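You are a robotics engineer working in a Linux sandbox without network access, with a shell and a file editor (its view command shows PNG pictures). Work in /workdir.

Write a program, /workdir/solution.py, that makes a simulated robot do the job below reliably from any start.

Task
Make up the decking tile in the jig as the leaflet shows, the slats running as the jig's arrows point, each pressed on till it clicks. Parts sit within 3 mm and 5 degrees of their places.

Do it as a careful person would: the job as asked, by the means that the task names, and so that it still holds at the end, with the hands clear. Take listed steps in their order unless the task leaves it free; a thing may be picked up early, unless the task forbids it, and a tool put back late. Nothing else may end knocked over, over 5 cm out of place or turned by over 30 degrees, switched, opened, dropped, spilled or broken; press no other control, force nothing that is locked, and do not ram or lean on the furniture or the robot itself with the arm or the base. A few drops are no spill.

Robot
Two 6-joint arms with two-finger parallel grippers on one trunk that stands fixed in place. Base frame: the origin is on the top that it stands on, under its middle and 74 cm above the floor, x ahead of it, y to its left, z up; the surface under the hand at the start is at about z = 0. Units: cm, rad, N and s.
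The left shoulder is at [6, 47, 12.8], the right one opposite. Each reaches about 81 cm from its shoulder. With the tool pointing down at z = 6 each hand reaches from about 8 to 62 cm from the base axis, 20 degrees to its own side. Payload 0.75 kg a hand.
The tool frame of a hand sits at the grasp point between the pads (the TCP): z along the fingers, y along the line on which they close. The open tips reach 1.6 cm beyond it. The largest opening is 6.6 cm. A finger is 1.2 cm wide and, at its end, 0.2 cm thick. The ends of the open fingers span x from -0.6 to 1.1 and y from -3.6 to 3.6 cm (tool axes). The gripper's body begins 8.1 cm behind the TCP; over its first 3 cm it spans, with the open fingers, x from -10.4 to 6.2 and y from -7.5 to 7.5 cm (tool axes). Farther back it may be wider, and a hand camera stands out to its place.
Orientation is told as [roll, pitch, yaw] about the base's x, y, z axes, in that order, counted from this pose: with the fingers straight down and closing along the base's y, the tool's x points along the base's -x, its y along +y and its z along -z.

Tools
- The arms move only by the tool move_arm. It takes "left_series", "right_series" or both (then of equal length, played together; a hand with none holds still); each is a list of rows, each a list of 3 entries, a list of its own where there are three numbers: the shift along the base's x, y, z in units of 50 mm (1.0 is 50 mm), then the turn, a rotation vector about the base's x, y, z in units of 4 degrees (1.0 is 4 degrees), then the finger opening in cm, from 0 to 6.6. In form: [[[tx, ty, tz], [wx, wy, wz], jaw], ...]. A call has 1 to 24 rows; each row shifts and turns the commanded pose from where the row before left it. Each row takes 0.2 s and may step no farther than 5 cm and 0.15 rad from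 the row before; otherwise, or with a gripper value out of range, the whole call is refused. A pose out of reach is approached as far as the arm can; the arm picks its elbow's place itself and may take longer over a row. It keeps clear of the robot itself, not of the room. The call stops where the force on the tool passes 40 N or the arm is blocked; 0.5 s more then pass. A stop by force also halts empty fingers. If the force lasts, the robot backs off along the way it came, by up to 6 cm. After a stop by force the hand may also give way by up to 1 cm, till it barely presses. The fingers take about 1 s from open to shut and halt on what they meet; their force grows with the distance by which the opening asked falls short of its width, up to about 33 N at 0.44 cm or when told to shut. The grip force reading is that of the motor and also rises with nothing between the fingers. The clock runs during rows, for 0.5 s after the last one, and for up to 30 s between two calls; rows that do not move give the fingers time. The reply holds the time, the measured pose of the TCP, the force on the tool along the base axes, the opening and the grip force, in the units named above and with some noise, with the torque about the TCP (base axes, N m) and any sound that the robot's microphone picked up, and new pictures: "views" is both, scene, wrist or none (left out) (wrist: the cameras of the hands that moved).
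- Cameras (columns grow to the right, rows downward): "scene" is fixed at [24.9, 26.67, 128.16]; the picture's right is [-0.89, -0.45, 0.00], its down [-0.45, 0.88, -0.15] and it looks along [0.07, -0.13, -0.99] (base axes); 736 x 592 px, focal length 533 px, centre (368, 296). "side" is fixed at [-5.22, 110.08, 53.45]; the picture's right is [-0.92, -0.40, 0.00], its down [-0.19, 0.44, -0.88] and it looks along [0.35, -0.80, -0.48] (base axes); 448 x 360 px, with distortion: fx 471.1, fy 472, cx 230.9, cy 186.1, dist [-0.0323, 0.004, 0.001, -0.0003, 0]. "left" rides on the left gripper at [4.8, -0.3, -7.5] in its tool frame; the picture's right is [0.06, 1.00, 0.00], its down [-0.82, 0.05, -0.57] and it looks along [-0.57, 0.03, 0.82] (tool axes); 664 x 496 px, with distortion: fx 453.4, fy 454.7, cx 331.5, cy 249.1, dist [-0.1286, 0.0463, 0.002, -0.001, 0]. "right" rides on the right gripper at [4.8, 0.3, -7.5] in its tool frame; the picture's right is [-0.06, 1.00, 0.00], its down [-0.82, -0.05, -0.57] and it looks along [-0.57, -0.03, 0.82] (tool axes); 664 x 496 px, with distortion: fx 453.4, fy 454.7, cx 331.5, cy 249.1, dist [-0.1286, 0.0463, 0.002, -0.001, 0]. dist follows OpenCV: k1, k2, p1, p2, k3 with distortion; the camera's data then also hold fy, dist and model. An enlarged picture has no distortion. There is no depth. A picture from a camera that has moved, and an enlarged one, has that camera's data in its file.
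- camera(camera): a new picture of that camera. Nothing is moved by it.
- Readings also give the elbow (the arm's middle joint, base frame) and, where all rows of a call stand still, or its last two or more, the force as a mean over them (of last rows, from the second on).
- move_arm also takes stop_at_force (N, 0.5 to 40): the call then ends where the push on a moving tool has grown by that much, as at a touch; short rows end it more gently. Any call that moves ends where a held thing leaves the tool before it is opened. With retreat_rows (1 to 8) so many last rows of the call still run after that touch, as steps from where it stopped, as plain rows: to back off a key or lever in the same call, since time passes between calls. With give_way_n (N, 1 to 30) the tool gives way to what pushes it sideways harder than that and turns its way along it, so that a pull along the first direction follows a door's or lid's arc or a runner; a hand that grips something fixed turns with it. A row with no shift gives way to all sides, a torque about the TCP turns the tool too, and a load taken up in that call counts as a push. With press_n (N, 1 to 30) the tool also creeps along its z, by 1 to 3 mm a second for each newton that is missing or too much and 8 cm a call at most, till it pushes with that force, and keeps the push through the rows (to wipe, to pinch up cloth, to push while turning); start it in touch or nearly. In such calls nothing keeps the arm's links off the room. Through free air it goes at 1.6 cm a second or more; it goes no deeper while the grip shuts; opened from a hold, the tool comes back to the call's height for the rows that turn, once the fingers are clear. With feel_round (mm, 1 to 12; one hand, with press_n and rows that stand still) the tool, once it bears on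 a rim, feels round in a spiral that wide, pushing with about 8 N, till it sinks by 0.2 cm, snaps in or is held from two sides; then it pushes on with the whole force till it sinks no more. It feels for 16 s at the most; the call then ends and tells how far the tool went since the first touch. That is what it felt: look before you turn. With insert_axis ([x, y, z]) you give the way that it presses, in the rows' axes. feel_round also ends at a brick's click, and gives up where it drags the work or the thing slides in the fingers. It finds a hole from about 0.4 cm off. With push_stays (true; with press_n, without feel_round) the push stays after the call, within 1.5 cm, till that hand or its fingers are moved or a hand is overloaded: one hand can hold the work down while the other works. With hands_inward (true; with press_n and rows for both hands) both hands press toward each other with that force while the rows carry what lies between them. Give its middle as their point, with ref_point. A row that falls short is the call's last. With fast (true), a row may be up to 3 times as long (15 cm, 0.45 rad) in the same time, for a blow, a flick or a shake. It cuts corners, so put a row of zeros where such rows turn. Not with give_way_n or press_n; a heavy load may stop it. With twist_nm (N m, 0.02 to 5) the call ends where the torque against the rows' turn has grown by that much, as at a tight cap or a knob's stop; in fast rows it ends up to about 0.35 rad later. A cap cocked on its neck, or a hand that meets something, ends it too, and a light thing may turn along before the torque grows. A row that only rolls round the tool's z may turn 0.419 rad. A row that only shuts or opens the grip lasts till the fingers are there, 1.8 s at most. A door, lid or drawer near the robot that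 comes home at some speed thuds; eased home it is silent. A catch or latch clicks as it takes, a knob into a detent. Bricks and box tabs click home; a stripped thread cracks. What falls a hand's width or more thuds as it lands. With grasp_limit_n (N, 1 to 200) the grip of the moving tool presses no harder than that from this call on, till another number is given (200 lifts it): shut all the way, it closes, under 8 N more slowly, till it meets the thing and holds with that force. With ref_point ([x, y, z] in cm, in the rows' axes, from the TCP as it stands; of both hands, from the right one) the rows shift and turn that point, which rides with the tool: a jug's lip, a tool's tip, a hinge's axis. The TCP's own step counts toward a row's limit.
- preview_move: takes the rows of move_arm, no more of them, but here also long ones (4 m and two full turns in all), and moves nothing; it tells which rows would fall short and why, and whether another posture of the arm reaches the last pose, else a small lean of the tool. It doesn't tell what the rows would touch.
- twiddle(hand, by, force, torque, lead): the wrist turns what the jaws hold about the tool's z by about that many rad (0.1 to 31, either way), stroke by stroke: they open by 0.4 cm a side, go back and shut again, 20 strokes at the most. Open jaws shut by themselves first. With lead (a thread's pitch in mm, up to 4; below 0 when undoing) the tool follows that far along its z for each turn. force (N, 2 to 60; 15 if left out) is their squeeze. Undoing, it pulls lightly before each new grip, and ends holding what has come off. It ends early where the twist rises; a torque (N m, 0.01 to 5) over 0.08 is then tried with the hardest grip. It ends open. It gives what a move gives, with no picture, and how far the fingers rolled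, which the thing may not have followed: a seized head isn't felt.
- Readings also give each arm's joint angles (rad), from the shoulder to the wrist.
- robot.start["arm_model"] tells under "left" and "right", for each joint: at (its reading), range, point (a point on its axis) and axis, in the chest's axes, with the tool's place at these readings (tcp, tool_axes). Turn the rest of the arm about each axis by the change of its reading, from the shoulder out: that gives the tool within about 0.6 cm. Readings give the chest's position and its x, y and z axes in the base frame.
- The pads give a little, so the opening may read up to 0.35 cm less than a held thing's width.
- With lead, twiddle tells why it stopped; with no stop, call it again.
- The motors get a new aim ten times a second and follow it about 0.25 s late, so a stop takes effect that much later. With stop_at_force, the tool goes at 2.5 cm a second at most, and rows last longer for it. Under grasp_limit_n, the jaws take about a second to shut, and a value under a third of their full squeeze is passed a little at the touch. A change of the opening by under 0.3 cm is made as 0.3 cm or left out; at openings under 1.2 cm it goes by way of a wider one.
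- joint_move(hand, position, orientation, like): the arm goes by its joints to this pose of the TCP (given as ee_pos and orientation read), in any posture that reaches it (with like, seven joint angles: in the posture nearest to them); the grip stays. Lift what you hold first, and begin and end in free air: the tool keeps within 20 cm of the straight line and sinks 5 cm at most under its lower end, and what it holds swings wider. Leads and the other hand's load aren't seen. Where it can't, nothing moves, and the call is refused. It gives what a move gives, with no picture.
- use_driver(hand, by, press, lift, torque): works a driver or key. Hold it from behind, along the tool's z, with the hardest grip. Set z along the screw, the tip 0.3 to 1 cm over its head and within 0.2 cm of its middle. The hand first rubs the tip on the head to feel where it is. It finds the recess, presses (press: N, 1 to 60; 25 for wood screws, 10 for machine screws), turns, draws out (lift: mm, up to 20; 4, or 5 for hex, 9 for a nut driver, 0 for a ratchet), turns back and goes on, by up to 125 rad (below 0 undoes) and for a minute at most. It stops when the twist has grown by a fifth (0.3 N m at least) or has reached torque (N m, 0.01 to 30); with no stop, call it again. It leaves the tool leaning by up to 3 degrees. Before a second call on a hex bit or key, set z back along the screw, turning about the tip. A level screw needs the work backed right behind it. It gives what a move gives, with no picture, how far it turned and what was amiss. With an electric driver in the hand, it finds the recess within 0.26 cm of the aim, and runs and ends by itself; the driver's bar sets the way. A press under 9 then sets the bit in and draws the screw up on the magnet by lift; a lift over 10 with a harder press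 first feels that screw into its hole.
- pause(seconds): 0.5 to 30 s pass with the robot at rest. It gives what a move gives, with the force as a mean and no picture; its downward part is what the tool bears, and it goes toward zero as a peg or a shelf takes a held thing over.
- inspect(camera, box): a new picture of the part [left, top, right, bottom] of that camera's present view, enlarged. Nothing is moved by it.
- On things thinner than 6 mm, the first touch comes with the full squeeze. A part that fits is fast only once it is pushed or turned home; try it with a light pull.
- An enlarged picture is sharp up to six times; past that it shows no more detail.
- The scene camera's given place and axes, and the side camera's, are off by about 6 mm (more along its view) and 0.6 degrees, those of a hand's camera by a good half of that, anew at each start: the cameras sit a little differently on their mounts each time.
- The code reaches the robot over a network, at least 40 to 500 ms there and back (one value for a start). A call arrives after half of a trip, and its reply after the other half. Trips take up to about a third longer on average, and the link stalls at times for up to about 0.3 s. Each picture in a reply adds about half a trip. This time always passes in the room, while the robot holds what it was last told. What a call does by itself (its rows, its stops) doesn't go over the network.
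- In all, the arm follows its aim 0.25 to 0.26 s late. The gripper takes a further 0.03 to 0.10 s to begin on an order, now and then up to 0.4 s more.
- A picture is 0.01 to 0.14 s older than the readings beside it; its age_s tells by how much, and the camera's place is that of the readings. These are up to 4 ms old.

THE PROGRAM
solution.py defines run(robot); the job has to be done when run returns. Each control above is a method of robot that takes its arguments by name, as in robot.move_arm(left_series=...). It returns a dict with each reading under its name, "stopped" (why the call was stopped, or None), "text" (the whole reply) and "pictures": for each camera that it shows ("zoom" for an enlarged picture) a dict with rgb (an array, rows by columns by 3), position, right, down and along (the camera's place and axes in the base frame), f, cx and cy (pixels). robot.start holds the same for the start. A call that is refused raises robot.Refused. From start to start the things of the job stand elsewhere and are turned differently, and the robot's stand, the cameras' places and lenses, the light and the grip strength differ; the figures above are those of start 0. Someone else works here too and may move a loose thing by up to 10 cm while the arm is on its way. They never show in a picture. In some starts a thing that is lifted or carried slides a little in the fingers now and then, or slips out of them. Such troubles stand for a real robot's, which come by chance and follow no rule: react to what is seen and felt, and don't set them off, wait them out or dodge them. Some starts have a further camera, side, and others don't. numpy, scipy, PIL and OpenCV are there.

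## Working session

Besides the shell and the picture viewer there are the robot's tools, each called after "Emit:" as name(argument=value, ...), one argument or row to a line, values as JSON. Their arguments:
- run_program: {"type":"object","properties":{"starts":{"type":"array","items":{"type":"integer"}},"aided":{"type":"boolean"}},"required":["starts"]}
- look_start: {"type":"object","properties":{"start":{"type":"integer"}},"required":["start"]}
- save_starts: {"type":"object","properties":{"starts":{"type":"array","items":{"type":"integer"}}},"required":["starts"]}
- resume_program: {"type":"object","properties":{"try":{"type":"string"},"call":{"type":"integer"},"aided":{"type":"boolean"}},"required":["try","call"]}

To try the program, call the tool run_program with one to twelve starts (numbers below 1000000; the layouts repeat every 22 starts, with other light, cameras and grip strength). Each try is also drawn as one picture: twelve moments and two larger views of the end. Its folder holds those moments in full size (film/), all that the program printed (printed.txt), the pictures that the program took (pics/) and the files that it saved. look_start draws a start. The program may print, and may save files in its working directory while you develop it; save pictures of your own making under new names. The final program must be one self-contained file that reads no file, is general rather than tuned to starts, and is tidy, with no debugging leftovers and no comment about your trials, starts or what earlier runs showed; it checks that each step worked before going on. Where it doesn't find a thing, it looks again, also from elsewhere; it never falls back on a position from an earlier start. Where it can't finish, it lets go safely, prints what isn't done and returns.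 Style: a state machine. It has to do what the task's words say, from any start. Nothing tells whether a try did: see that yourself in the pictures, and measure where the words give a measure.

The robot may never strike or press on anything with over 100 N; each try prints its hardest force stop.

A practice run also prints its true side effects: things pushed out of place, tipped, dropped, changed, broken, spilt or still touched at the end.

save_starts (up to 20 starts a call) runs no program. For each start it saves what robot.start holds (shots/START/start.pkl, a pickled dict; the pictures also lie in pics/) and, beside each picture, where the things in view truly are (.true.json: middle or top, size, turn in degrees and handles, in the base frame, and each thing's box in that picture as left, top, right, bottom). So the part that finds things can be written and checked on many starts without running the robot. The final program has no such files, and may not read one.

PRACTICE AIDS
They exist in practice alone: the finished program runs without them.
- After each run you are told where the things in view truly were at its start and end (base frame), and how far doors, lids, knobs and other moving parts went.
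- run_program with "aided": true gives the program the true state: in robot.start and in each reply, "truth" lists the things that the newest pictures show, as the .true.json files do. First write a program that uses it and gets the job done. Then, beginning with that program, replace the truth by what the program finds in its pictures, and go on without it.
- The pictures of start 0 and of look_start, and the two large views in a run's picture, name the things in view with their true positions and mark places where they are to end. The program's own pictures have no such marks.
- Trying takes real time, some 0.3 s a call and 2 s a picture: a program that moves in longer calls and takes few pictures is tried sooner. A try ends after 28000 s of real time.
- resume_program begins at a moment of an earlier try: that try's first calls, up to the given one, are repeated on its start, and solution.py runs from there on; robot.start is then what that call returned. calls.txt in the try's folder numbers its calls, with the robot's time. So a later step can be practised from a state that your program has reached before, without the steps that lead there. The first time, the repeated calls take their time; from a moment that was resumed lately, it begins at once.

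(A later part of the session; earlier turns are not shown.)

```bash
cd /workdir; ls runs/032_start52 | head -5; ls runs/032_start52/ov* | tr '\n' ' ' | sed 's#runs/032_start52/##g' | cut -c1-900; echo; grep -n "DROP\|!!\|^==\| == " runs/032_start52/log.txt | sed -n 1,45p | cut -c1-170; cat dev/hooks.py
```

```text
calls.txt
ck111S.pkl
ck114P.pkl
ck125S.pkl
ck128P.pkl
ov001.jpg ov002.jpg ov003.jpg ov004.jpg ov005.jpg ov006.jpg ov007.jpg ov008.jpg ov009.jpg ov010.jpg ov011.jpg ov012.jpg ov013.jpg ov014.jpg ov015.jpg ov016.jpg ov017.jpg ov018.jpg ov019.jpg ov020.jpg ov021.jpg ov022.jpg ov023.jpg ov024.jpg ov025.jpg ov026.jpg ov027.jpg ov028.jpg ov029.jpg ov030.jpg ov031.jpg ov032.jpg ov033.jpg ov034.jpg ov035.jpg ov036.jpg ov037.jpg ov038.jpg ov039.jpg ov040.jpg ov041.jpg ov042.jpg ov043.jpg ov044.jpg ov045.jpg ov046.jpg ov047.jpg ov048.jpg ov049.jpg ov050.jpg ov051.jpg ov052.jpg ov053.jpg ov054.jpg ov055.jpg ov056.jpg ov057.jpg ov058.jpg ov059.jpg ov060.jpg ov061.jpg ov062.jpg ov063.jpg ov064.jpg ov065.jpg ov066.jpg ov067.jpg ov068.jpg ov069.jpg ov070.jpg ov071.jpg ov072.jpg ov073.jpg ov074.jpg ov075.jpg ov076.jpg ov077.jpg ov078.jpg ov079.jpg ov080.jpg ov081.jpg ov082.jpg ov083.jpg ov084.jpg ov085.jpg ov086.jpg ov087.jpg ov088.jpg ov089.jpg ov090.jpg 

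24:  == joiner0 [50.7 39.1 0 33.4 0] left pitch 0 off [0 0 0.1] 
34:  !! CARRY -> SURVEY
37:  == joiner0 [48.6 27.5 0 23.8 0] left pitch 0 off [0 0 0.1] 
64:  == mat1 [26.9 53.7 0 176.4 0] left pitch 0 off [0 0 0.3] 
74:  !! CARRY -> SURVEY
78:  == mat1 [27 53.7 0 177.2 0] left pitch 0 off [0 0 0.3] 
108:  == mat2 [38.1 30.4 0 84.9 0] left pitch 0 off [0 0 0.3] 
138:  == mat3 [56.5 52.9 0 67.4 0] left pitch 0 off [0 0 0.3] 
148:  >> DROP mat3 [53.4 39.8 3.8 52 0.3]
151:  !! CARRY -> SURVEY
155:  == mat3 [55.2 45.8 0 60 0] left pitch 0 off [0 0 0.3] 
183:  == mat4 [13 26.6 0 70.5 0] left pitch 10 off [0 0 0.4] 
192:  >> DROP mat4 [30.4 15.2 4.6 -23 0.1]
195:  !! CARRY -> SURVEY
202:  == mat4 [30.8 15.2 2.9 156.2 0] left pitch 10 off [0 0 0.4] PERCHED
233:  == pale5 [44.8 -12.8 0 155.5 0] right pitch 10 off [0 0 0.4] 
242:  >> DROP pale5 [37.7 -3.2 4.8 169 0.4]
245:  !! CARRY -> SURVEY
248:  == pale5 [37.7 -5.7 0.2 -5.8 0] right pitch 10 off [0 0 0.4] PERCHED
258:  !! GRIP -> PLAN
260:  == pale5 [37.2 -4.6 1.9 -8.9 40.3] right pitch -10 off [0 0 0.4] PERCHED
267:  == pale5SIDE [37.6 -5 3.6 -0.6 1.9] right pitch 0 off [0 0 2.5] PERCHED
277:  !! GRIP -> PLAN
279:  == pale5SIDE [37.1 -5.1 3.4 -0.4 4.8] right pitch -15 off [0 0 2.6] PERCHED
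289:  !! GRIP -> PLAN
291:  == pale5SIDE [37.9 -5.3 4.2 -0.6 5.7] right pitch 15 off [0 0 2.6] PERCHED
298:  == pale5 [38.8 -4.7 3 -1 10.6] right pitch 10 off [0 0 0.4] PERCHED
305:  == pale5SIDE [39 -5 3.9 -0.9 5.5] right pitch 0 off [0 0 2.5] PERCHED
315:  !! GRIP -> PLAN
317:  == pale5SIDE [40.6 -5.2 5.2 -1.2 9.9] right pitch -15 off [0 0 2.6] PERCHED
324:  == pale5 [42.2 -6.3 5 -0.8 10.9] right pitch 10 off [0 0 0.4] PERCHED
331:  == pale5SIDE [41.1 -5.9 4.4 -1.3 6] right pitch 0 off [0 0 2.5] PERCHED
338:  == pale5 [40.7 -5.1 2.6 -1.5 5.3] right pitch 10 off [0 0 0.4] PERCHED
343:  !! APPROACH -> SURVEY
347:  == pale5 [29.2 -9.7 1.8 168.1 0] right pitch -10 off [0 0 0.4] PERCHED
355:  !! GRIP -> PLAN
357:  == pale5 [29.8 -9.8 0.1 168.6 0.2] right pitch 20 off [0 0 0.5] PERCHED
365:  !! GRIP -> PLAN
367:  == pale5 [29.7 -9.8 0.2 168.4 1.2] right pitch -20 off [0 0 0.5] PERCHED
375:  !! GRIP -> PLAN
384:  == pale6 [31.4 -9.3 1.8 6.9 0] right pitch 10 off [0 0 0.4] PERCHED
394:  >> DROP pale6 [31.2 -9.1 6.3 35.8 56.3]
397:  !! CARRY -> SURVEY
401:  == pale5 [31.4 -11.4 0 161.3 0] right pitch 10 off [0 0 0.4] 
410:  >> DROP pale5 [31.4 -11.4 2.5 161 0.5]
"""development wrapper: logs to log.txt, overlays ovNNN.jpg, checkpoints ckCALL.pkl (before SURVEY/PLAN)"""
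import os; os.environ['OMP_NUM_THREADS']=os.environ['OPENBLAS_NUM_THREADS']='1'
import lib, traceback
from lib import *
cv2.setNumThreads(1)
LOG=open('log.txt','w'); N={'ov':0,'call':0}
def log(*a): print(*a,file=LOG,flush=True)
class Rec:
    def __init__(s,robot,n=0): s._r=robot; s.n=n; s.start=robot.start; s.Refused=robot.Refused; s.last={}
    def __getattr__(s,name):
        f=getattr(s._r,name)
        def call(**k):
            t=time.time(); r=f(**k); s.n+=1; s.last=r; N['call']+=time.time()-t
            odd=[l for l in r.get('text','').splitlines() if l.startswith('heard') or 'reach' in l or 'went since' in l]
            if odd or r.get('stopped'): log('    #%d'%s.n,(r.get('stopped') or '').replace('; the commanded pose is now the measured one',''),*odd)
            return r
        return call
def name(w,b): return b.kind.name.split()[0]+str(w.parts.index(b))+('' if b.kind is b.kind.upright else 'BACK' if b.kind is b.kind.upright.on_back else 'SIDE') if b in w.parts else 'jig' if b is w.jig else 'leaf' if b is w.leaflet else 'fing'
_fit=lib.fit
def fit_(view,eye,bodies,others,seek):
    w=N['job'].world; T0=inverse(eye.camera())@bodies[0].pose
    r=_fit(view,eye,bodies,others,seek); d=mm(difference(T0,inverse(eye.camera())@bodies[0].pose))
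    if (eye is not w.camera or r<.65) and not N.get('quiet'):
        N['ov']+=1; cv2.imwrite('ov%03d.jpg'%N['ov'],overlay(view,eye,bodies,others)[...,::-1])
        log('    ov%d #%d'%(N['ov'],w.robot.n),'scene' if eye is w.camera else '',name(w,bodies[0]),'' if seek else 'tight','%.2f'%r,fmt(d))
    return r
lib.fit=fit_
_settle=Arm.settle
def settle(s,T,part,tol,*a):
    n=s.robot.n; m=_settle(s,T,part,tol,*a); log('    settle %.1f in %d'%(m,s.robot.n-n),fmt(mm(difference(T,s.tool()@part)))); return m
Arm.settle=settle
_grip=Arm.grip
def grip(s,o,**k):
    j=N['job']
    if j.part is not None and j.part.status=='held' and o>0: log('    release at',inhand(j),truly(j),'F',s.reply[s.side+'_wrist_force'],'held',s.opening,*(['mat',fmt(mm(difference(j.place.base.place.pose,j.place.base.pose))[[0,1,5]])] if j.place and j.place.base is not j.world.jig else []))
    r=_grip(s,o,**k); log('    grip',o,'->',s.opening); return r
Arm.grip=grip
_push=Arm.push_down
def push(s,*a,**k):
    j=N['job']; r=_push(s,*a,**k)
    if j.part.status=='held': log('    felt to',inhand(j),s.clicked)
    else: log('    pressed',a[0],fmt(10*apply(inverse(j.place.pose)@s.tool(),TIP)),s.reply[s.side+'_wrist_force'],s.clicked)
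    return r
Arm.push_down=push
def inhand(j):
    if j.place is None and j.spot is None: return ''
    D=j.goal(); f=rot_z(heading(j.arm.tool()@frame(DOWN))); d=difference(D,j.part.pose); R=f.T@D[:3,:3]
    return fmt(mm(np.r_[R@d[:3],R@d[3:]]))
def truly(j):
    e=true_error(j)
    return '' if e is None else 'TRUE'+fmt(e)
_line_up=Job.line_up
def line_up(s,h,slack):
    return _line_up(s,h,slack)
Job.line_up=line_up
_check=Job.check
def check(s):
    return _check(s)
Job.check=check
_gr=Job.grip
def jgrip(s):
    N['pick']=s.robot.n; return _gr(s)
Job.grip=jgrip
def keep(j,name,h): save_state(j.robot,(j,h),name)
_under=World.place_under
def under(s,part):
    r=_under(s,part)
    if N['state'] is State.CHECK: log('    lies',inhand(N['job']),truly(N['job']),'OK' if r else 'NOT')
    return r
World.place_under=under
_stroke=Pusher.stroke
def stroke(s,*a):
    r=_stroke(s,*a); pose=s.pose
    log('  >> push',fmt(show(pose)),*([r[0].side,'pitch',pitch(r[1]),'yaw',round(np.degrees(heading(r[1]@frame(DOWN)))),'from',fmt(apply(r[1],TIP)),'to',fmt(apply(r[2],TIP))] if r else ['NONE']))
    return r
Pusher.stroke=stroke
_poises=World.poises
def poises(s,*a):
    N['quiet']=1; r=list(_poises(s,*a)); N['quiet']=0
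    log('    poises',*['%.2f%s'%(m,'S' if k is k.upright.on_side else '')+fmt(show(p)) for m,k,p in sorted(r,key=lambda t:-t[0])[:3]])
    if max(t[0] for t in r)<.8: save_state(s.robot,(N['job'],a[0]),'po%d.pkl'%s.robot.n)
    return r
World.poises=poises
_carry=Job.carry
def carry(j):
    rng=N['rng']; p,a=j.part,j.arm
    if rng.random()>=N['drop']*(1 if p.kind in (PALE,DARK) else .5) or p.kind is not p.kind.upright or N.get('last') is p: return _carry(j)
    N['last']=p; g=inverse(p.state); w=j.world
    pose=j.planner.deliver(a,g,p.pose,0)[0][1]; hull=np.vstack([BODY_HULL,finger_hull(4),apply(p.state,p.kind.underside)])
    st=w.terrain().route(a,raised(pose,p.kind.hover)@g,hull)
    if not st: return _carry(j)
    d=np.array([np.abs((a.tool(q)@p.state)[:2,3]-w.jig.pose[:2,3]).max() for q in st]); k=rng.choice(len(st),p=(lambda x:x/x.sum())(np.where(d<19,1,.25)))
    a.travel(st[:k+1]); roll=0
    if p.kind in (PALE,DARK) and rng.random()<N['roll']:
        roll=rng.choice([-1,1])*rng.uniform(.7,1.2); T=raised(p.pose,2.5)@frame(rot_x(roll))@g
        if np.isfinite(w.terrain().strain(a,T[None],0)[0]): a.line(raised(a.tool(),2.5)); a.travel([a.joints(T)])
        else: roll=0
    log('  >> DROP',name(w,p),fmt(show(p.pose))); a.grip(6.6); a.line(backed_off(a.tool(),3))
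    return j.dropped()
Job.carry=carry
def pitch(G): return round(np.degrees(np.arccos(-G[2,2])))*(1 if G[2,0]>0 else -1)
def run(robot,resume=None,stop=None,first=None,odd=2,drop=0,roll=.5):
    N.update(drop=drop,roll=roll,rng=np.random.default_rng(sum(map(ord,os.getcwd()))))
    R=Rec(robot); t0=time.time()
    if resume: job,state,R.n=load_state(R,resume); state=State[first or state]
    else: job,state=Job(R),State.FIND_JIG
    N['job']=job; w=job.world
    while state is not State.DONE:
        if state in (State.SURVEY,State.PLAN):
            for a in w.arms: a.reply={**a.reply,'pictures':{}}
            save_state(R,(job,state.name,R.n),'ck%d%s.pkl'%(R.n,state.name[0]))
            if (stop and stop(job,state)) or odd<=0: break
        log(state.name,'#%d t=%d call=%d sim=%d'%(R.n,time.time()-t0,N['call'],max(a.reply['time_s'] for a in w.arms)))
        before=N['state']=state
        try: state=job.step(state)
        except Exception: log(traceback.format_exc()); raise
        if before is State.CALIBRATE: log('  jig',show(w.jig.pose),*['\n  '+a.side+fmt(a.state[:12]*1e3)+fmt(mm(a.state[18:])) for a in w.arms])
        if before is State.SURVEY and w.having('lost'): log('  LOST',[name(w,p) for p in w.having('lost')])
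        if before is State.PLAN and state is State.APPROACH:
            G=job.part.kind.grips[job.number]; log('  ==',name(w,job.part),fmt(show(job.part.pose)),job.arm.side,'pitch',pitch(G),'off',fmt(apply(G,TIP)),'PERCHED' if job.part.perched else '')
        if before is State.GRIP and state is State.CARRY: log('    in hand',fmt(mm(difference(inverse(job.part.kind.grips[job.number]),job.part.state@job.turn))))
        if before is State.CARRY and state.name in ('SEAT','SET_DOWN'): log('    to',fmt(show(job.goal())))
        if (before.name,state.name) in {('APPROACH','SURVEY'),('GRIP','SURVEY'),('CARRY','SURVEY'),('SEAT','SURVEY'),('CHECK','PLAN'),('PRESS','PLAN'),('GRIP','PLAN')} or state.name in ('SEARCH','PUT_BACK') or (before.name in('CHECK','SET_DOWN') and job.part.status=='lost'):
            log('  !!',before.name,'->',state.name); print('!!',before.name,state.name,R.n); odd-=1
    print('moves',job.moves,'calls',R.n,'real',int(time.time()-t0))
```

```bash
cd /workdir; sed -n 245,345p runs/032_start52/log.txt | cut -c1-170; cat dev/ov.py
```

```text
  !! CARRY -> SURVEY
SURVEY #196 t=734 call=700 sim=476
PLAN #200 t=747 call=712 sim=488
  == pale5 [37.7 -5.7 0.2 -5.8 0] right pitch 10 off [0 0 0.4] PERCHED
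APPROACH #200 t=748 call=712 sim=488
    ov85 #203  jig  0.64 [0.6 -0.8 -1.2 -0.2 0.2 -0.3]
    ov86 #203  pale5  0.12 [-6.1 3.6 10.9 -0.8 2.9 -2.7]
    poises 0.92[37.2 -4.6 1.9 -8.9 40.8] 0.91[37.2 -4.6 1.9 -8.9 40.6] 0.91[37.2 -4.6 1.9 -9 40.5]
    ov87 #203  pale5  0.97 [-0.2 -0.2 -0.2 -0.5 -0.2 0.2]
GRIP #203 t=762 call=724 sim=503
    settle 0.8 in 2 [-1 -1.1 0.1 -0.1 -0.6 -0.1]
    grip 0 -> 0.0
    grip 5.0 -> 4.96
  !! GRIP -> PLAN
PLAN #210 t=775 call=737 sim=514
  == pale5 [37.2 -4.6 1.9 -8.9 40.3] right pitch -10 off [0 0 0.4] PERCHED
APPROACH #210 t=777 call=737 sim=514
    ov88 #212  jig  0.79 [0.6 -0.4 -0.4 0 -0.3 0.1]
    ov89 #212  pale5  0.08 [-1.3 3.8 -0.4 -0.3 -1.7 12.4]
    poises 0.68S[37.5 -5 3.6 -0.6 1.3] 0.00[37.2 -4.6 1.9 -8.9 0] -0.02[37.2 -4.6 1.9 -8.9 12.6]
    ov90 #212  pale5SIDE  0.76 [1.5 0 0.5 -0.1 -0.8 0]
PLAN #212 t=791 call=749 sim=523
  == pale5SIDE [37.6 -5 3.6 -0.6 1.9] right pitch 0 off [0 0 2.5] PERCHED
APPROACH #212 t=793 call=749 sim=523
    ov91 #214  jig  0.85 [-0.1 0.2 -0.2 0.1 0.2 -0.2]
    ov92 #214  pale5SIDE  0.25 [-0.2 -4.1 -3.1 1.1 0 0.2]
    poises 0.73S[37.1 -5.1 3.4 -0.4 4.8] 0.00[37.6 -5 3.6 -0.6 0] 0.00S[37.6 -5 3.6 -0.6 0]
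    ov93 #214  pale5SIDE  0.74 [-0.2 0 -0.1 0 -0.2 0]
GRIP #214 t=807 call=761 sim=536
    settle 2.5 in 3 [-0.7 -0.1 -1.8 0.6 0.5 0]
    grip 0 -> 0.0
    grip 3.5 -> 3.52
  !! GRIP -> PLAN
PLAN #222 t=824 call=778 sim=548
  == pale5SIDE [37.1 -5.1 3.4 -0.4 4.8] right pitch -15 off [0 0 2.6] PERCHED
APPROACH #222 t=826 call=778 sim=548
    ov94 #224  jig  0.82 [0.9 -0.2 -0.8 -0.1 -0.2 -0.1]
    ov95 #224  pale5SIDE  0.77 [8.1 -0.9 8.5 -3.8 -5.4 0]
    poises 0.76S[37.9 -5.3 4.2 -0.6 5.6] 0.00[37.1 -5.1 3.4 -0.4 0] -0.02[37.1 -5.1 3.4 -0.4 12.6]
    ov96 #224  pale5SIDE  0.76 [0.1 -0.1 -0.1 -0.1 -0.1 0]
GRIP #224 t=842 call=791 sim=559
    settle 0.5 in 2 [0 -0.8 -0.2 -0.5 0 0.2]
    grip 0 -> 0.0
    grip 3.5 -> 3.52
  !! GRIP -> PLAN
PLAN #231 t=854 call=804 sim=569
  == pale5SIDE [37.9 -5.3 4.2 -0.6 5.7] right pitch 15 off [0 0 2.6] PERCHED
APPROACH #231 t=856 call=804 sim=569
    ov97 #233  jig  0.83 [0.6 -0.5 0 0.1 0.1 -0.2]
    ov98 #233  pale5SIDE  0.01 [1.3 -0.2 4.4 0.1 -4.9 -0.3]
    poises 0.62[38.8 -4.7 3 -1.1 11] 0.60[38.9 -5 2.9 -1 8.4] 0.60[38.9 -5 3 -1 9.6]
    ov99 #233  pale5  0.64 [0 0 -0.2 -0.1 0.4 0]
PLAN #233 t=871 call=817 sim=580
  == pale5 [38.8 -4.7 3 -1 10.6] right pitch 10 off [0 0 0.4] PERCHED
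APPROACH #233 t=872 call=817 sim=580
    ov100 #235  jig  0.85 [-0.5 0.1 0.9 0.2 0 0.2]
    ov101 #235  pale5  0.31 [6.5 -0.4 -21.4 -0.9 7 -1.3]
    poises 0.76S[39 -5 3.9 -0.9 5.2] 0.00[38.8 -4.7 3 -1.1 0] -0.02[38.8 -4.7 3 -1.1 12.6]
    ov102 #235  pale5SIDE  0.77 [-0.1 0 0.1 0 -0.3 0]
PLAN #235 t=891 call=833 sim=593
  == pale5SIDE [39 -5 3.9 -0.9 5.5] right pitch 0 off [0 0 2.5] PERCHED
APPROACH #235 t=893 call=833 sim=593
    ov103 #236  jig  0.75 [0.1 -0.2 -0.2 0 -0.1 -0.1]
    ov104 #236  pale5SIDE  0.58 [-3 -0.2 8.7 2.3 -0.9 -0.1]
    poises 0.64S[40.6 -5.2 5 -0.9 7.3] 0.00[39 -5 3.9 -0.9 0] -0.02[39 -5 3.9 -0.9 12.6]
    ov105 #236  pale5SIDE  0.68 [0.9 -0.3 1.8 -0.4 -2.7 -0.2]
GRIP #236 t=905 call=843 sim=600
    settle 0.6 in 3 [-0.9 0.5 -0.4 -0.1 0 -0.2]
    grip 0 -> 0.0
    grip 3.5 -> 3.52
  !! GRIP -> PLAN
PLAN #244 t=924 call=862 sim=611
  == pale5SIDE [40.6 -5.2 5.2 -1.2 9.9] right pitch -15 off [0 0 2.6] PERCHED
APPROACH #244 t=926 call=862 sim=611
    ov106 #245  jig  0.83 [0 -0.2 -0.4 -0.1 -0.1 0.1]
    ov107 #245  pale5SIDE  0.64 [-5.4 -0.6 2.7 -0.8 -3.5 -0.3]
    poises 0.61[42.1 -6.3 5 -0.7 11.2] 0.59S[40.2 -5.3 5.4 -1.8 10.1] 0.00[40.6 -5.2 5.2 -1.2 0]
    ov108 #245  pale5  0.65 [1.2 -0.1 -0.4 -0.3 0.7 0]
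PLAN #245 t=935 call=868 sim=615
  == pale5 [42.2 -6.3 5 -0.8 10.9] right pitch 10 off [0 0 0.4] PERCHED
APPROACH #245 t=936 call=868 sim=615
    ov109 #247  jig  0.85 [-0.2 0.3 -0.8 0 0.1 -0.1]
    ov110 #247  pale5  0.35 [-4.8 -3.9 -2.6 -1.3 3.5 0.1]
    poises 0.67S[41.1 -5.9 4.4 -1.3 5.8] 0.60S[41.4 -5.9 4.4 -1.3 5.7] 0.00[42.2 -6.3 5 -0.8 0]
    ov111 #247  pale5SIDE  0.68 [-0.4 0 -0.2 0 -0.2 0]
PLAN #247 t=958 call=887 sim=628
  == pale5SIDE [41.1 -5.9 4.4 -1.3 6] right pitch 0 off [0 0 2.5] PERCHED
APPROACH #247 t=959 call=887 sim=628
    ov112 #248  jig  0.79 [-0.1 0.1 -0.1 0 0 -0.1]
    ov113 #248  pale5SIDE  0.01 [-0.3 0.1 -1.4 -0.2 -1.3 -0.2]
    poises 0.68[40.7 -5.1 2.6 -1.5 5] 0.64[40.7 -5.1 2.6 -1.5 5.5] 0.00S[41.1 -5.9 4.4 -1.3 0]
    ov114 #248  pale5  0.65 [-0.2 0 -0.1 0 -0.3 0]
PLAN #248 t=973 call=898 sim=635
  == pale5 [40.7 -5.1 2.6 -1.5 5.3] right pitch 10 off [0 0 0.4] PERCHED
APPROACH #248 t=974 call=898 sim=635
    ov115 #249  jig  0.91 [0.7 -0.1 0.3 0 0 -0.2]
    ov116 #249  pale5  0.25 [-5 0.5 1.4 -0.6 -0.2 0.4]
    poises 0.00[40.7 -5.1 2.5 -1.5 0] 0.00S[40.7 -5.1 2.5 -1.5 0] -0.02[40.7 -5.1 2.5 -1.5 12.6]
  !! APPROACH -> SURVEY
SURVEY #249 t=987 call=909 sim=641
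    ov117 #253 scene pale5  0.34 [0.3 -0.3 0 0 0 -1.9]
import sys,glob,cv2,numpy as np
import os; os.system("rm -f /workdir/tmp/a.png")
run=sorted(glob.glob('/workdir/runs/%s*'%sys.argv[1]))[0]; ks=sys.argv[2].split(','); nc=int(sys.argv[3]) if len(sys.argv)>3 else 3; sc=float(sys.argv[4]) if len(sys.argv)>4 else .7
ims=[]
for k in ks:
    f=glob.glob('%s/ov%03d.*'%(run,int(k)))[0] if k.isdigit() else glob.glob('%s/pics/%03d_*png'%(run,int(k[1:])))[0]
    im=cv2.imread(f)
    if not k.isdigit(): im=(255*(im/255.)**.65).astype('u1')
    im=cv2.resize(im,(int(664*sc),int(496*sc)),interpolation=cv2.INTER_AREA); cv2.putText(im,k,(5,20),0,.6,(0,255,255),2); ims.append(im)
while len(ims)%nc: ims.append(ims[0]*0)
cv2.imwrite('/workdir/tmp/a.png',np.vstack([np.hstack(ims[k:k+nc]) for k in range(0,len(ims),nc)]))
```

```bash
cd /workdir; python dev/ov.py 032_start52 87,88,90,93,96,105 3 .7
```

```text
(no output)
```

View /workdir/tmp/a.png

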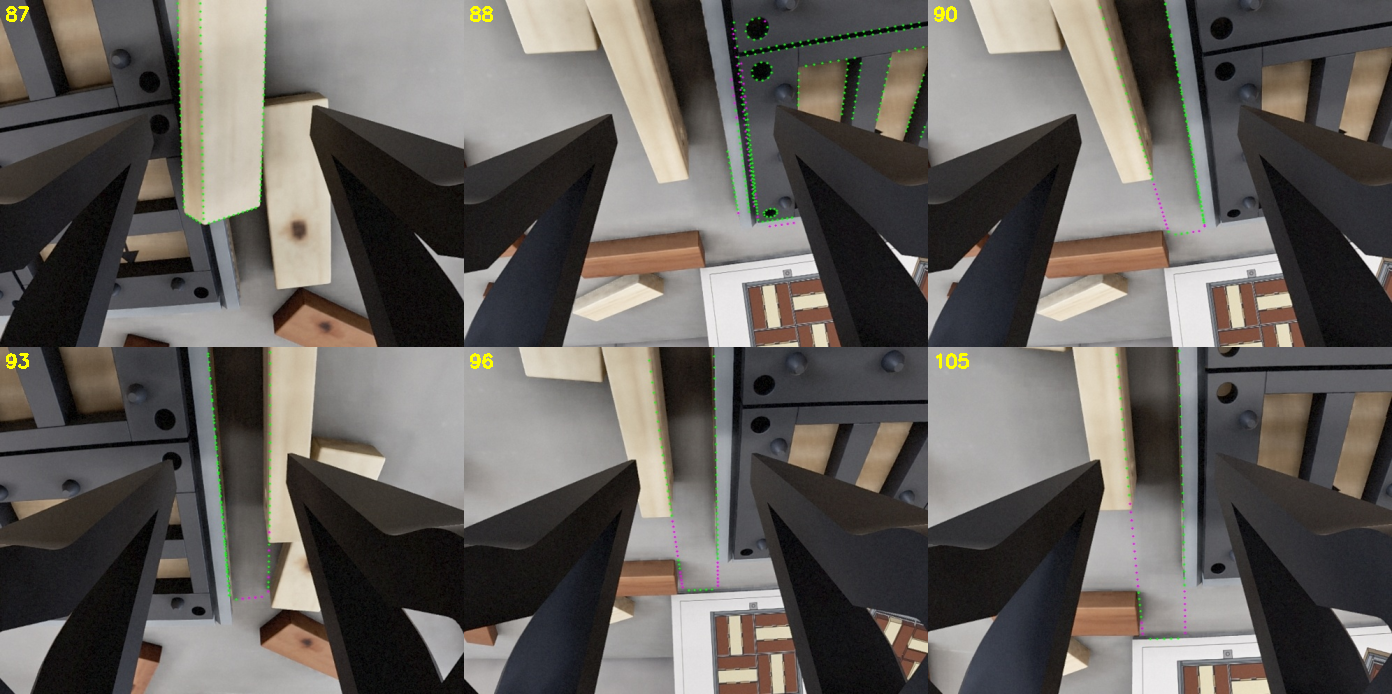

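```bash
cd /workdir; cat src/30_vision.py; sed -n '/def stroke(self, rng)/,$p' src/60_planner.py
```

```text
# ---------------------------------------------------------------- pictures and model fitting

def hue_of(tone):
    """Red, green and blue less their mean: nothing for what is grey or black."""
    return np.square(tone) - np.square(tone).mean(-1, keepdims=True)


class View:
    """A picture with its lens."""

    def __init__(self, picture):
        self.rgb = picture['rgb'].astype(np.float32)
        self.size = np.array(self.rgb.shape[1::-1])
        self.focal = np.array([picture['f'], picture.get('fy', picture['f'])])
        self.centre = np.array([picture['cx'], picture['cy']])
        self.lens = np.array(picture.get('dist', np.zeros(5)), float)
        u, _, v = np.linalg.svd(np.array([picture[k] for k in ('right', 'down', 'along')]).T)
        self.given_pose = frame(u @ v, picture['position'])
        self.tone = cv2.GaussianBlur(np.sqrt(self.rgb + 12), (0, 0), 0.8)
        self.masks = np.zeros((0, 6, 4))  # solids in the way, in the camera's frame

    def project(self, points):
        flat = np.clip(points[..., :2] / np.maximum(points[..., 2:], 1e-3), -1.5, 1.5)
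        x, y = flat[..., 0], flat[..., 1]
        r = x * x + y * y
        k1, k2, p1, p2, k3 = self.lens
        gain = 1 + r * (k1 + r * (k2 + r * k3))
        bent = np.stack([x * gain + 2 * p1 * x * y + p2 * (r + 2 * x * x),
                         y * gain + p1 * (r + 2 * y * y) + 2 * p2 * x * y], -1)
        return bent * self.focal + self.centre

    def shows(self, points, solids):
        """Which points (camera frame) are in the picture and behind none of the solids."""
        pixels = self.project(points)
        seen = (points[:, 2] > 2) & (pixels > 4).all(1) & (pixels < self.size - 5).all(1)
        seen[seen] = ~hidden(points[seen], solids)
        return seen

    def ground(self, values, camera, xs, ys, z):
        """An image of this view, resampled on a level grid at height z; NaN where it isn't seen."""
        grid = np.stack(np.broadcast_arrays(xs[:, None], ys, z), -1)
        points = apply(inverse(camera), grid).astype('f4')
        pixels = self.project(points).astype('f4')
        pixels[points[..., 2] < 2] = -9
        if len(self.masks):
            pixels[hidden(points.reshape(-1, 3), self.masks).reshape(points.shape[:2])] = -9
        return cv2.remap(values, pixels, None, cv2.INTER_LINEAR, borderValue=np.nan)

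    def sweep(self, image, camera, marks, judge, area, z, cell, yaws):
        """The level poses within area (x0, x1, y0, y1) that score best, as (score, pose).

        marks are groups of points, and judge scores a group from the image's values there.
        """
        pad = int(np.linalg.norm(marks[..., :2], axis=-1).max() / cell) + 2
        xs, ys = (np.arange(a / cell - pad, b / cell + pad) * cell for a, b in (area[:2], area[2:]))
        heights = np.round(marks[..., 2], 2)
        layers = {height: self.ground(image, camera, xs, ys, z + height) for height in np.unique(heights)}
        rows, columns = len(xs) - 2 * pad, len(ys) - 2 * pad
        scores = np.zeros((len(yaws), rows, columns), 'f4')
        for score, yaw in zip(scores, yaws):
            cells = np.rint((marks @ rot_z(yaw).T)[..., :2] / cell).astype(int) + pad
            for mark, levels in zip(cells, heights):
                score += judge(*(layers[height][i:i + rows, j:j + columns] for (i, j), height in zip(mark, levels)))
        scores = (scores * 2 + np.roll(scores, 1, 0) + np.roll(scores, -1, 0)) / (4 * len(marks))
        best = cv2.GaussianBlur(scores.max(0), (0, 0), 0.6)
        peaks = np.argwhere((best == cv2.dilate(best, np.ones((7, 7)))) & (best > 0.1))
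        found = [(scores[:, i, j].max(), level(xs[i + pad], ys[j + pad], z, yaws[scores[:, i, j].argmax()]))
                 for i, j in peaks]
        return sorted(found, key=lambda item: -item[0])

    def outlines(self, camera, shape, area, z, cell=0.4, yaws=None):
        """Where the shape stands out from what is round it."""
        def contrast(inside, above, below):
            return cv2.patchNaNs(np.clip(inside - np.fmin(above, below), -1, 1), 0.2)

        tint = cv2.GaussianBlur(np.log(self.rgb + 6) @ shape.tint, (0, 0), 0.7)
        return self.sweep(tint, camera, shape.probes, contrast, area, z, cell, shape.yaws() if yaws is None else yaws)

    def arrivals(self, earlier, tone, camera, shape, area, z):
        """Where the shape covers what has taken on this tone since an earlier view, and little of another tone."""
        changed = np.clip(np.linalg.norm(self.tone - earlier.tone, axis=-1) - 0.4, 0, 1)
        vivid = np.linalg.norm(hue_of(tone))
        unlike = np.hypot(np.linalg.norm(hue_of(self.tone) - hue_of(tone), axis=-1) / (12 + 0.35 * vivid),
                          (self.tone - tone).mean(2) / (1.7 + 0.025 * vivid))
        unlike = np.minimum(unlike / 1.6, 1).astype('f4')
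        return self.sweep(changed * (1 - unlike) - 0.5 * unlike ** 3, camera, shape.face()[:, None],
                          lambda value: cv2.patchNaNs(value.copy(), 0), area, z, 0.4, shape.yaws())

    def shows_hole(self, camera):
        """Whether a slat has a pin hole in its upper face; camera is in the slat's frame.

        A hole has a sharp rim all round, which a knot has not.
        """
        brightness, cell = np.log(self.tone.mean(2)), 0.07
        steps, turns = np.arange(-12, 13) * cell, np.arange(16) * np.pi / 8
        for x in (-PIN_SPAN, PIN_SPAN):
            patch = self.ground(brightness, camera, x + steps, steps, SLAT[2])
            outside, inside = (np.array([patch[i:i + 9, j:j + 9] for i, j in
                                         8 + np.rint(radius / cell * np.c_[np.cos(turns), np.sin(turns)]).astype(int)])
                               for radius in (0.56, 0.35))
            if (np.mean(outside - inside > 0.25, 0) > 0.7).any():
                return True
        return False

    def tone_at(self, points):
        """The typical tone at these points (camera frame)."""
        columns, rows = np.clip(self.project(points).astype(int), 0, self.size - 1).T
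        return np.median(self.tone[rows, columns], 0) if len(points) else np.zeros(3)

    def steps_across(self, pixels, normals, hues, reach):
        """The clearest colour steps on a line across each edge point: offsets and strengths.

        Where a hue is given, only those count that have it on their inner side.
        """
        offsets = np.arange(-reach - 2, reach + 5)
        tangents = normals[:, ::-1] * (-1, 1)
        strip = 0
        for along in np.linspace(-3, 3, 5):
            grid = (pixels + along * tangents)[:, None] + offsets[:, None] * normals[:, None]
            strip = strip + cv2.remap(self.tone, grid.astype('f4'), None, cv2.INTER_LINEAR,
                                      borderMode=cv2.BORDER_REPLICATE) / 5
        change = strip[:, 2:-2] - strip[:, :-4]
        step = np.sqrt(change.mean(2) ** 2 + 2 * change.var(2))
        a, b, c = step[:, :-2], step[:, 1:-1], step[:, 2:]
        place = offsets[2:-4] + 0.5 * (a - c) / np.minimum(a - 2 * b + c, -1e-6)
        strength = np.where((b >= a) & (b > c), np.tanh(np.maximum(b - 0.1, 0) / 0.45), 0)
        likeness = (np.einsum('nkc,nc->nk', hue_of(strip[:, 6:]), hues) + 80) / (np.square(hues).sum(1)[:, None] + 80)
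        strength *= np.clip((likeness - 0.2) / 0.25, 0, 1)
        best = np.argsort(-strength, 1)[:, :3 + reach // 4]
        return np.take_along_axis(place, best, 1), np.take_along_axis(strength, best, 1)


class Belief:
    """The joint covariance of all that is estimated: arms, cameras, the jig and the parts."""

    def __init__(self):
        self.cov = np.zeros((0, 0))
        self.members = []

    def enrol(self, member, cov):
        index = len(self.cov) + np.arange(len(cov))
        self.cov = np.pad(self.cov, (0, len(cov)))
        self.reset(index, cov)
        self.members.append(member)
        return index

    def reset(self, index, cov):
        self.fade(index, 0)
        self.loosen(index, cov)

    def fade(self, index, keep):
        self.cov[index] *= keep
        self.cov[:, index] *= keep

    def loosen(self, index, cov):
        self.cov[np.ix_(index, index)] += cov

    def correct(self, step):
        for member in self.members:
            if step[member.index].any():
                member.correct(step[member.index])

    def save(self):
        return self.cov.copy(), [member.state.copy() for member in self.members]

    def restore(self, saved):
        self.cov = saved[0].copy()
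        for member, state in zip(self.members, saved[1]):
            member.state = state.copy()


class Body:
    """A rigid thing. Its state is its pose: in the base frame, or in the tool frame of its holder."""

    def __init__(self, belief, shape, pose, cov):
        self.belief, self.shape = belief, shape
        self.state, self.holder = pose, None
        self.index = belief.enrol(self, cov)

    @property
    def pose(self):
        return self.holder.tool() @ self.state if self.holder else self.state

    def put(self, state, cov, holder=None):
        self.state, self.holder = state, holder
        self.belief.reset(self.index, cov)

    def correct(self, step):
        self.state = nudge(self.state, step)

    def solids(self):
        return move_solids(self.pose, self.shape.solids)


class FixedCamera(Body):
    def camera(self):
        return self.state


class Edges:
    """The visible edge points of some bodies, and how they move across their edges with the state."""

    def __init__(self, view, eye, bodies, others):
        to_camera = inverse(eye.camera())
        solids = np.concatenate(
            [view.masks] + [move_solids(to_camera, body.solids()) for body in bodies + others])
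        eye_rates = self.rates(eye, bodies)
        first_edge = bodies[0].pose[:3, :3] @ bodies[0].shape.directions[0]
        columns = []
        for number, body in enumerate(bodies):
            T, shape = to_camera @ body.pose, body.shape
            seen = view.shows(apply(T, shape.points), solids)
            points = shape.points[seen]
            pixels = view.project(apply(T, points))
            flow = np.stack([view.project(apply(T, points + 1e-3 * axis)) - pixels
                             for axis in np.eye(3)], -1) / 1e-3
            tangents = np.einsum('nik,nk->ni', flow, shape.directions[seen])
            scale = np.linalg.norm(tangents, axis=1) + 1e-9
            normals = tangents[:, ::-1] * (1, -1) / scale[:, None]
            across = np.einsum('ni,nik->nk', normals, flow)
            own = np.c_[across, np.cross(points, across)]
            rates = np.zeros((len(points), len(body.belief.cov)))
            rates[:, body.index] = own
            rates[:, eye.index] = own @ eye_rates[number]
            share = np.minimum(scale * shape.length[seen] / 8, 1)
            crowd = np.bincount(shape.edge[seen], share)[shape.edge[seen]]
            lengthwise = np.abs(shape.directions[seen] @ body.pose[:3, :3].T @ first_edge) > 0.7
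            face = apply(T, shape.probes[:, 0])
            hues = np.outer(shape.edge[seen] < shape.outline, hue_of(view.tone_at(face[view.shows(face, solids)])))
            columns.append((pixels, normals, hues, rates, share, share / (0.5 + 0.12 * crowd), lengthwise))
        self.pixels, self.normals, self.hues, self.rates, self.share, self.weight, self.lengthwise = (
            np.concatenate(column) for column in zip(*columns))

    @staticmethod
    def rates(eye, bodies):
        """For each body, how its pose before the camera changes with the eye's state."""
        def poses():
            to_camera = inverse(eye.camera())
            return [to_camera @ body.pose for body in bodies]

        state, before, columns = eye.state.copy(), poses(), []
        for step in 1e-4 * np.eye(len(eye.index)):
            eye.correct(step)
            columns.append([difference(a, b) / 1e-4 for a, b in zip(before, poses())])
            eye.state = state.copy()
        return np.transpose(columns, (1, 2, 0))


def nearest_steps(places, strengths, expected, width):
    """For each expected offset, the step that suits it best and how well."""
    fit = strengths * np.exp(-0.5 * np.square((places - expected[..., None]) / width))
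    best = fit.argmax(-1)
    return places[np.arange(len(places)), best], fit.max(-1)


def search(view, edges, cov, tries=2500):
    """The likeliest state step, sought from many guesses across the whole uncertainty."""
    values, vectors = np.linalg.eigh(cov)
    root = vectors * np.sqrt(np.maximum(values, 0))
    pick = slice(None, None, 1 + len(edges.share) // 450)
    share, motion = edges.share[pick], edges.rates[pick] @ root
    _, sizes, modes = np.linalg.svd(motion / np.sqrt(len(share)), full_matrices=False)
    modes = modes[:max(1, min(12, (sizes > 0.15).sum()))]
    motion = motion @ modes.T
    doubt = np.sqrt(np.square(motion).sum(1).mean())
    reach = int(np.clip(3.2 * doubt + 5, 8, 110))
    places, strengths = view.steps_across(edges.pixels[pick], edges.normals[pick], edges.hues[pick], reach)
    rng = np.random.default_rng(len(share))
    guesses = rng.normal(size=(tries, len(modes))) * rng.uniform(0.3, 1.4, (tries, 1))
    guesses[0] = 0
    rows, grid = np.arange(len(share)), np.arange(-reach, reach + 1.0)[:, None]
    widths = np.geomspace(np.clip(doubt / 3, 2.5, 9), 1.3, 5)
    for width, keep in zip(widths, (250, 120, 60, 30, 15)):
        target, fit = nearest_steps(places, strengths, np.repeat(grid, len(share), 1), width)
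        for stage in range(4):
            cell = np.clip(np.rint(guesses @ motion.T).astype(int), -reach, reach) + reach
            score = (fit[cell, rows] * share).sum(1) - 0.6 * np.square(guesses).sum(1)
            order = np.argsort(-score)[:keep]
            guesses, cell = guesses[order], cell[order]
            if stage < 3:
                pull = (fit[cell, rows] * share / (2 * width ** 2))[..., None] * motion
                normal = pull.transpose(0, 2, 1) @ motion + np.eye(len(modes))
                guesses = np.linalg.solve(normal, pull.transpose(0, 2, 1) @ target[cell, rows][..., None])[..., 0]
    return root @ modes.T @ guesses[0]


def fit(view, eye, bodies, others, seek):
    """Update the belief from the edges of the bodies; others only hide them. seek begins with a search.

    Returns the share of the edges that was found, lengthwise or crosswise, whichever is less.
    """
    belief = bodies[0].belief
    total = np.zeros(len(belief.cov))
    for narrowing in (1, 0.08) if seek else ():
        edges = Edges(view, eye, bodies, others)
        if len(edges.share) < 8:
            return 0.0
        step = search(view, edges, narrowing * belief.cov)
        belief.correct(step)
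        total += step
    for widths in ((3, 2.2, 1.6), (1.5, 1.2, 1.2)):
        edges = Edges(view, eye, bodies, others)
        if len(edges.share) < 8:
            return 0.0
        places, strengths = view.steps_across(edges.pixels, edges.normals, edges.hues, 8)
        step = np.zeros(len(total))
        for width in widths:
            target, match = nearest_steps(places, strengths, edges.rates @ step, width)
            pull = edges.rates.T * (match * edges.weight)
            information = pull @ edges.rates
            cov = np.linalg.solve(np.eye(len(total)) + belief.cov @ information, belief.cov)
            step = cov @ (pull @ target + information @ total) - total
        belief.correct(step)
        total += step
    belief.cov = (cov + cov.T) / 2
    found = np.bincount(edges.lengthwise, np.minimum(match / 0.5, 1) * edges.share, 2)
    return (found / np.maximum(np.bincount(edges.lengthwise, edges.share, 2), 2)).min()
    def stroke(self, rng):
        """The best of many strokes that are drawn and then varied: (arm, from, to), or None."""
        best, least = None, np.inf
        for arm in self.planner.arms:
            strokes, cost = self.costs(arm, np.vstack(list(self.draw(arm, rng))), self.DOUBTS[:1])
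            for scatter in (1, 0.6, 0.3):
                strokes = np.tile(strokes[np.argsort(cost)[:10]], (30, 1))
                strokes[10:, :5] += scatter * rng.normal(size=strokes[10:, :5].shape) * (0.5, 0.5, 0.15, 1.2, 1.2)
                strokes, cost = self.costs(arm, strokes, self.DOUBTS)
            if cost.min(initial=np.inf) < least:
                ends = [self.pose @ self.ends(strokes, share)[cost.argmin()] for share in (0, 1)]
                best, least = (arm, *ends), cost.min()
        return best
```

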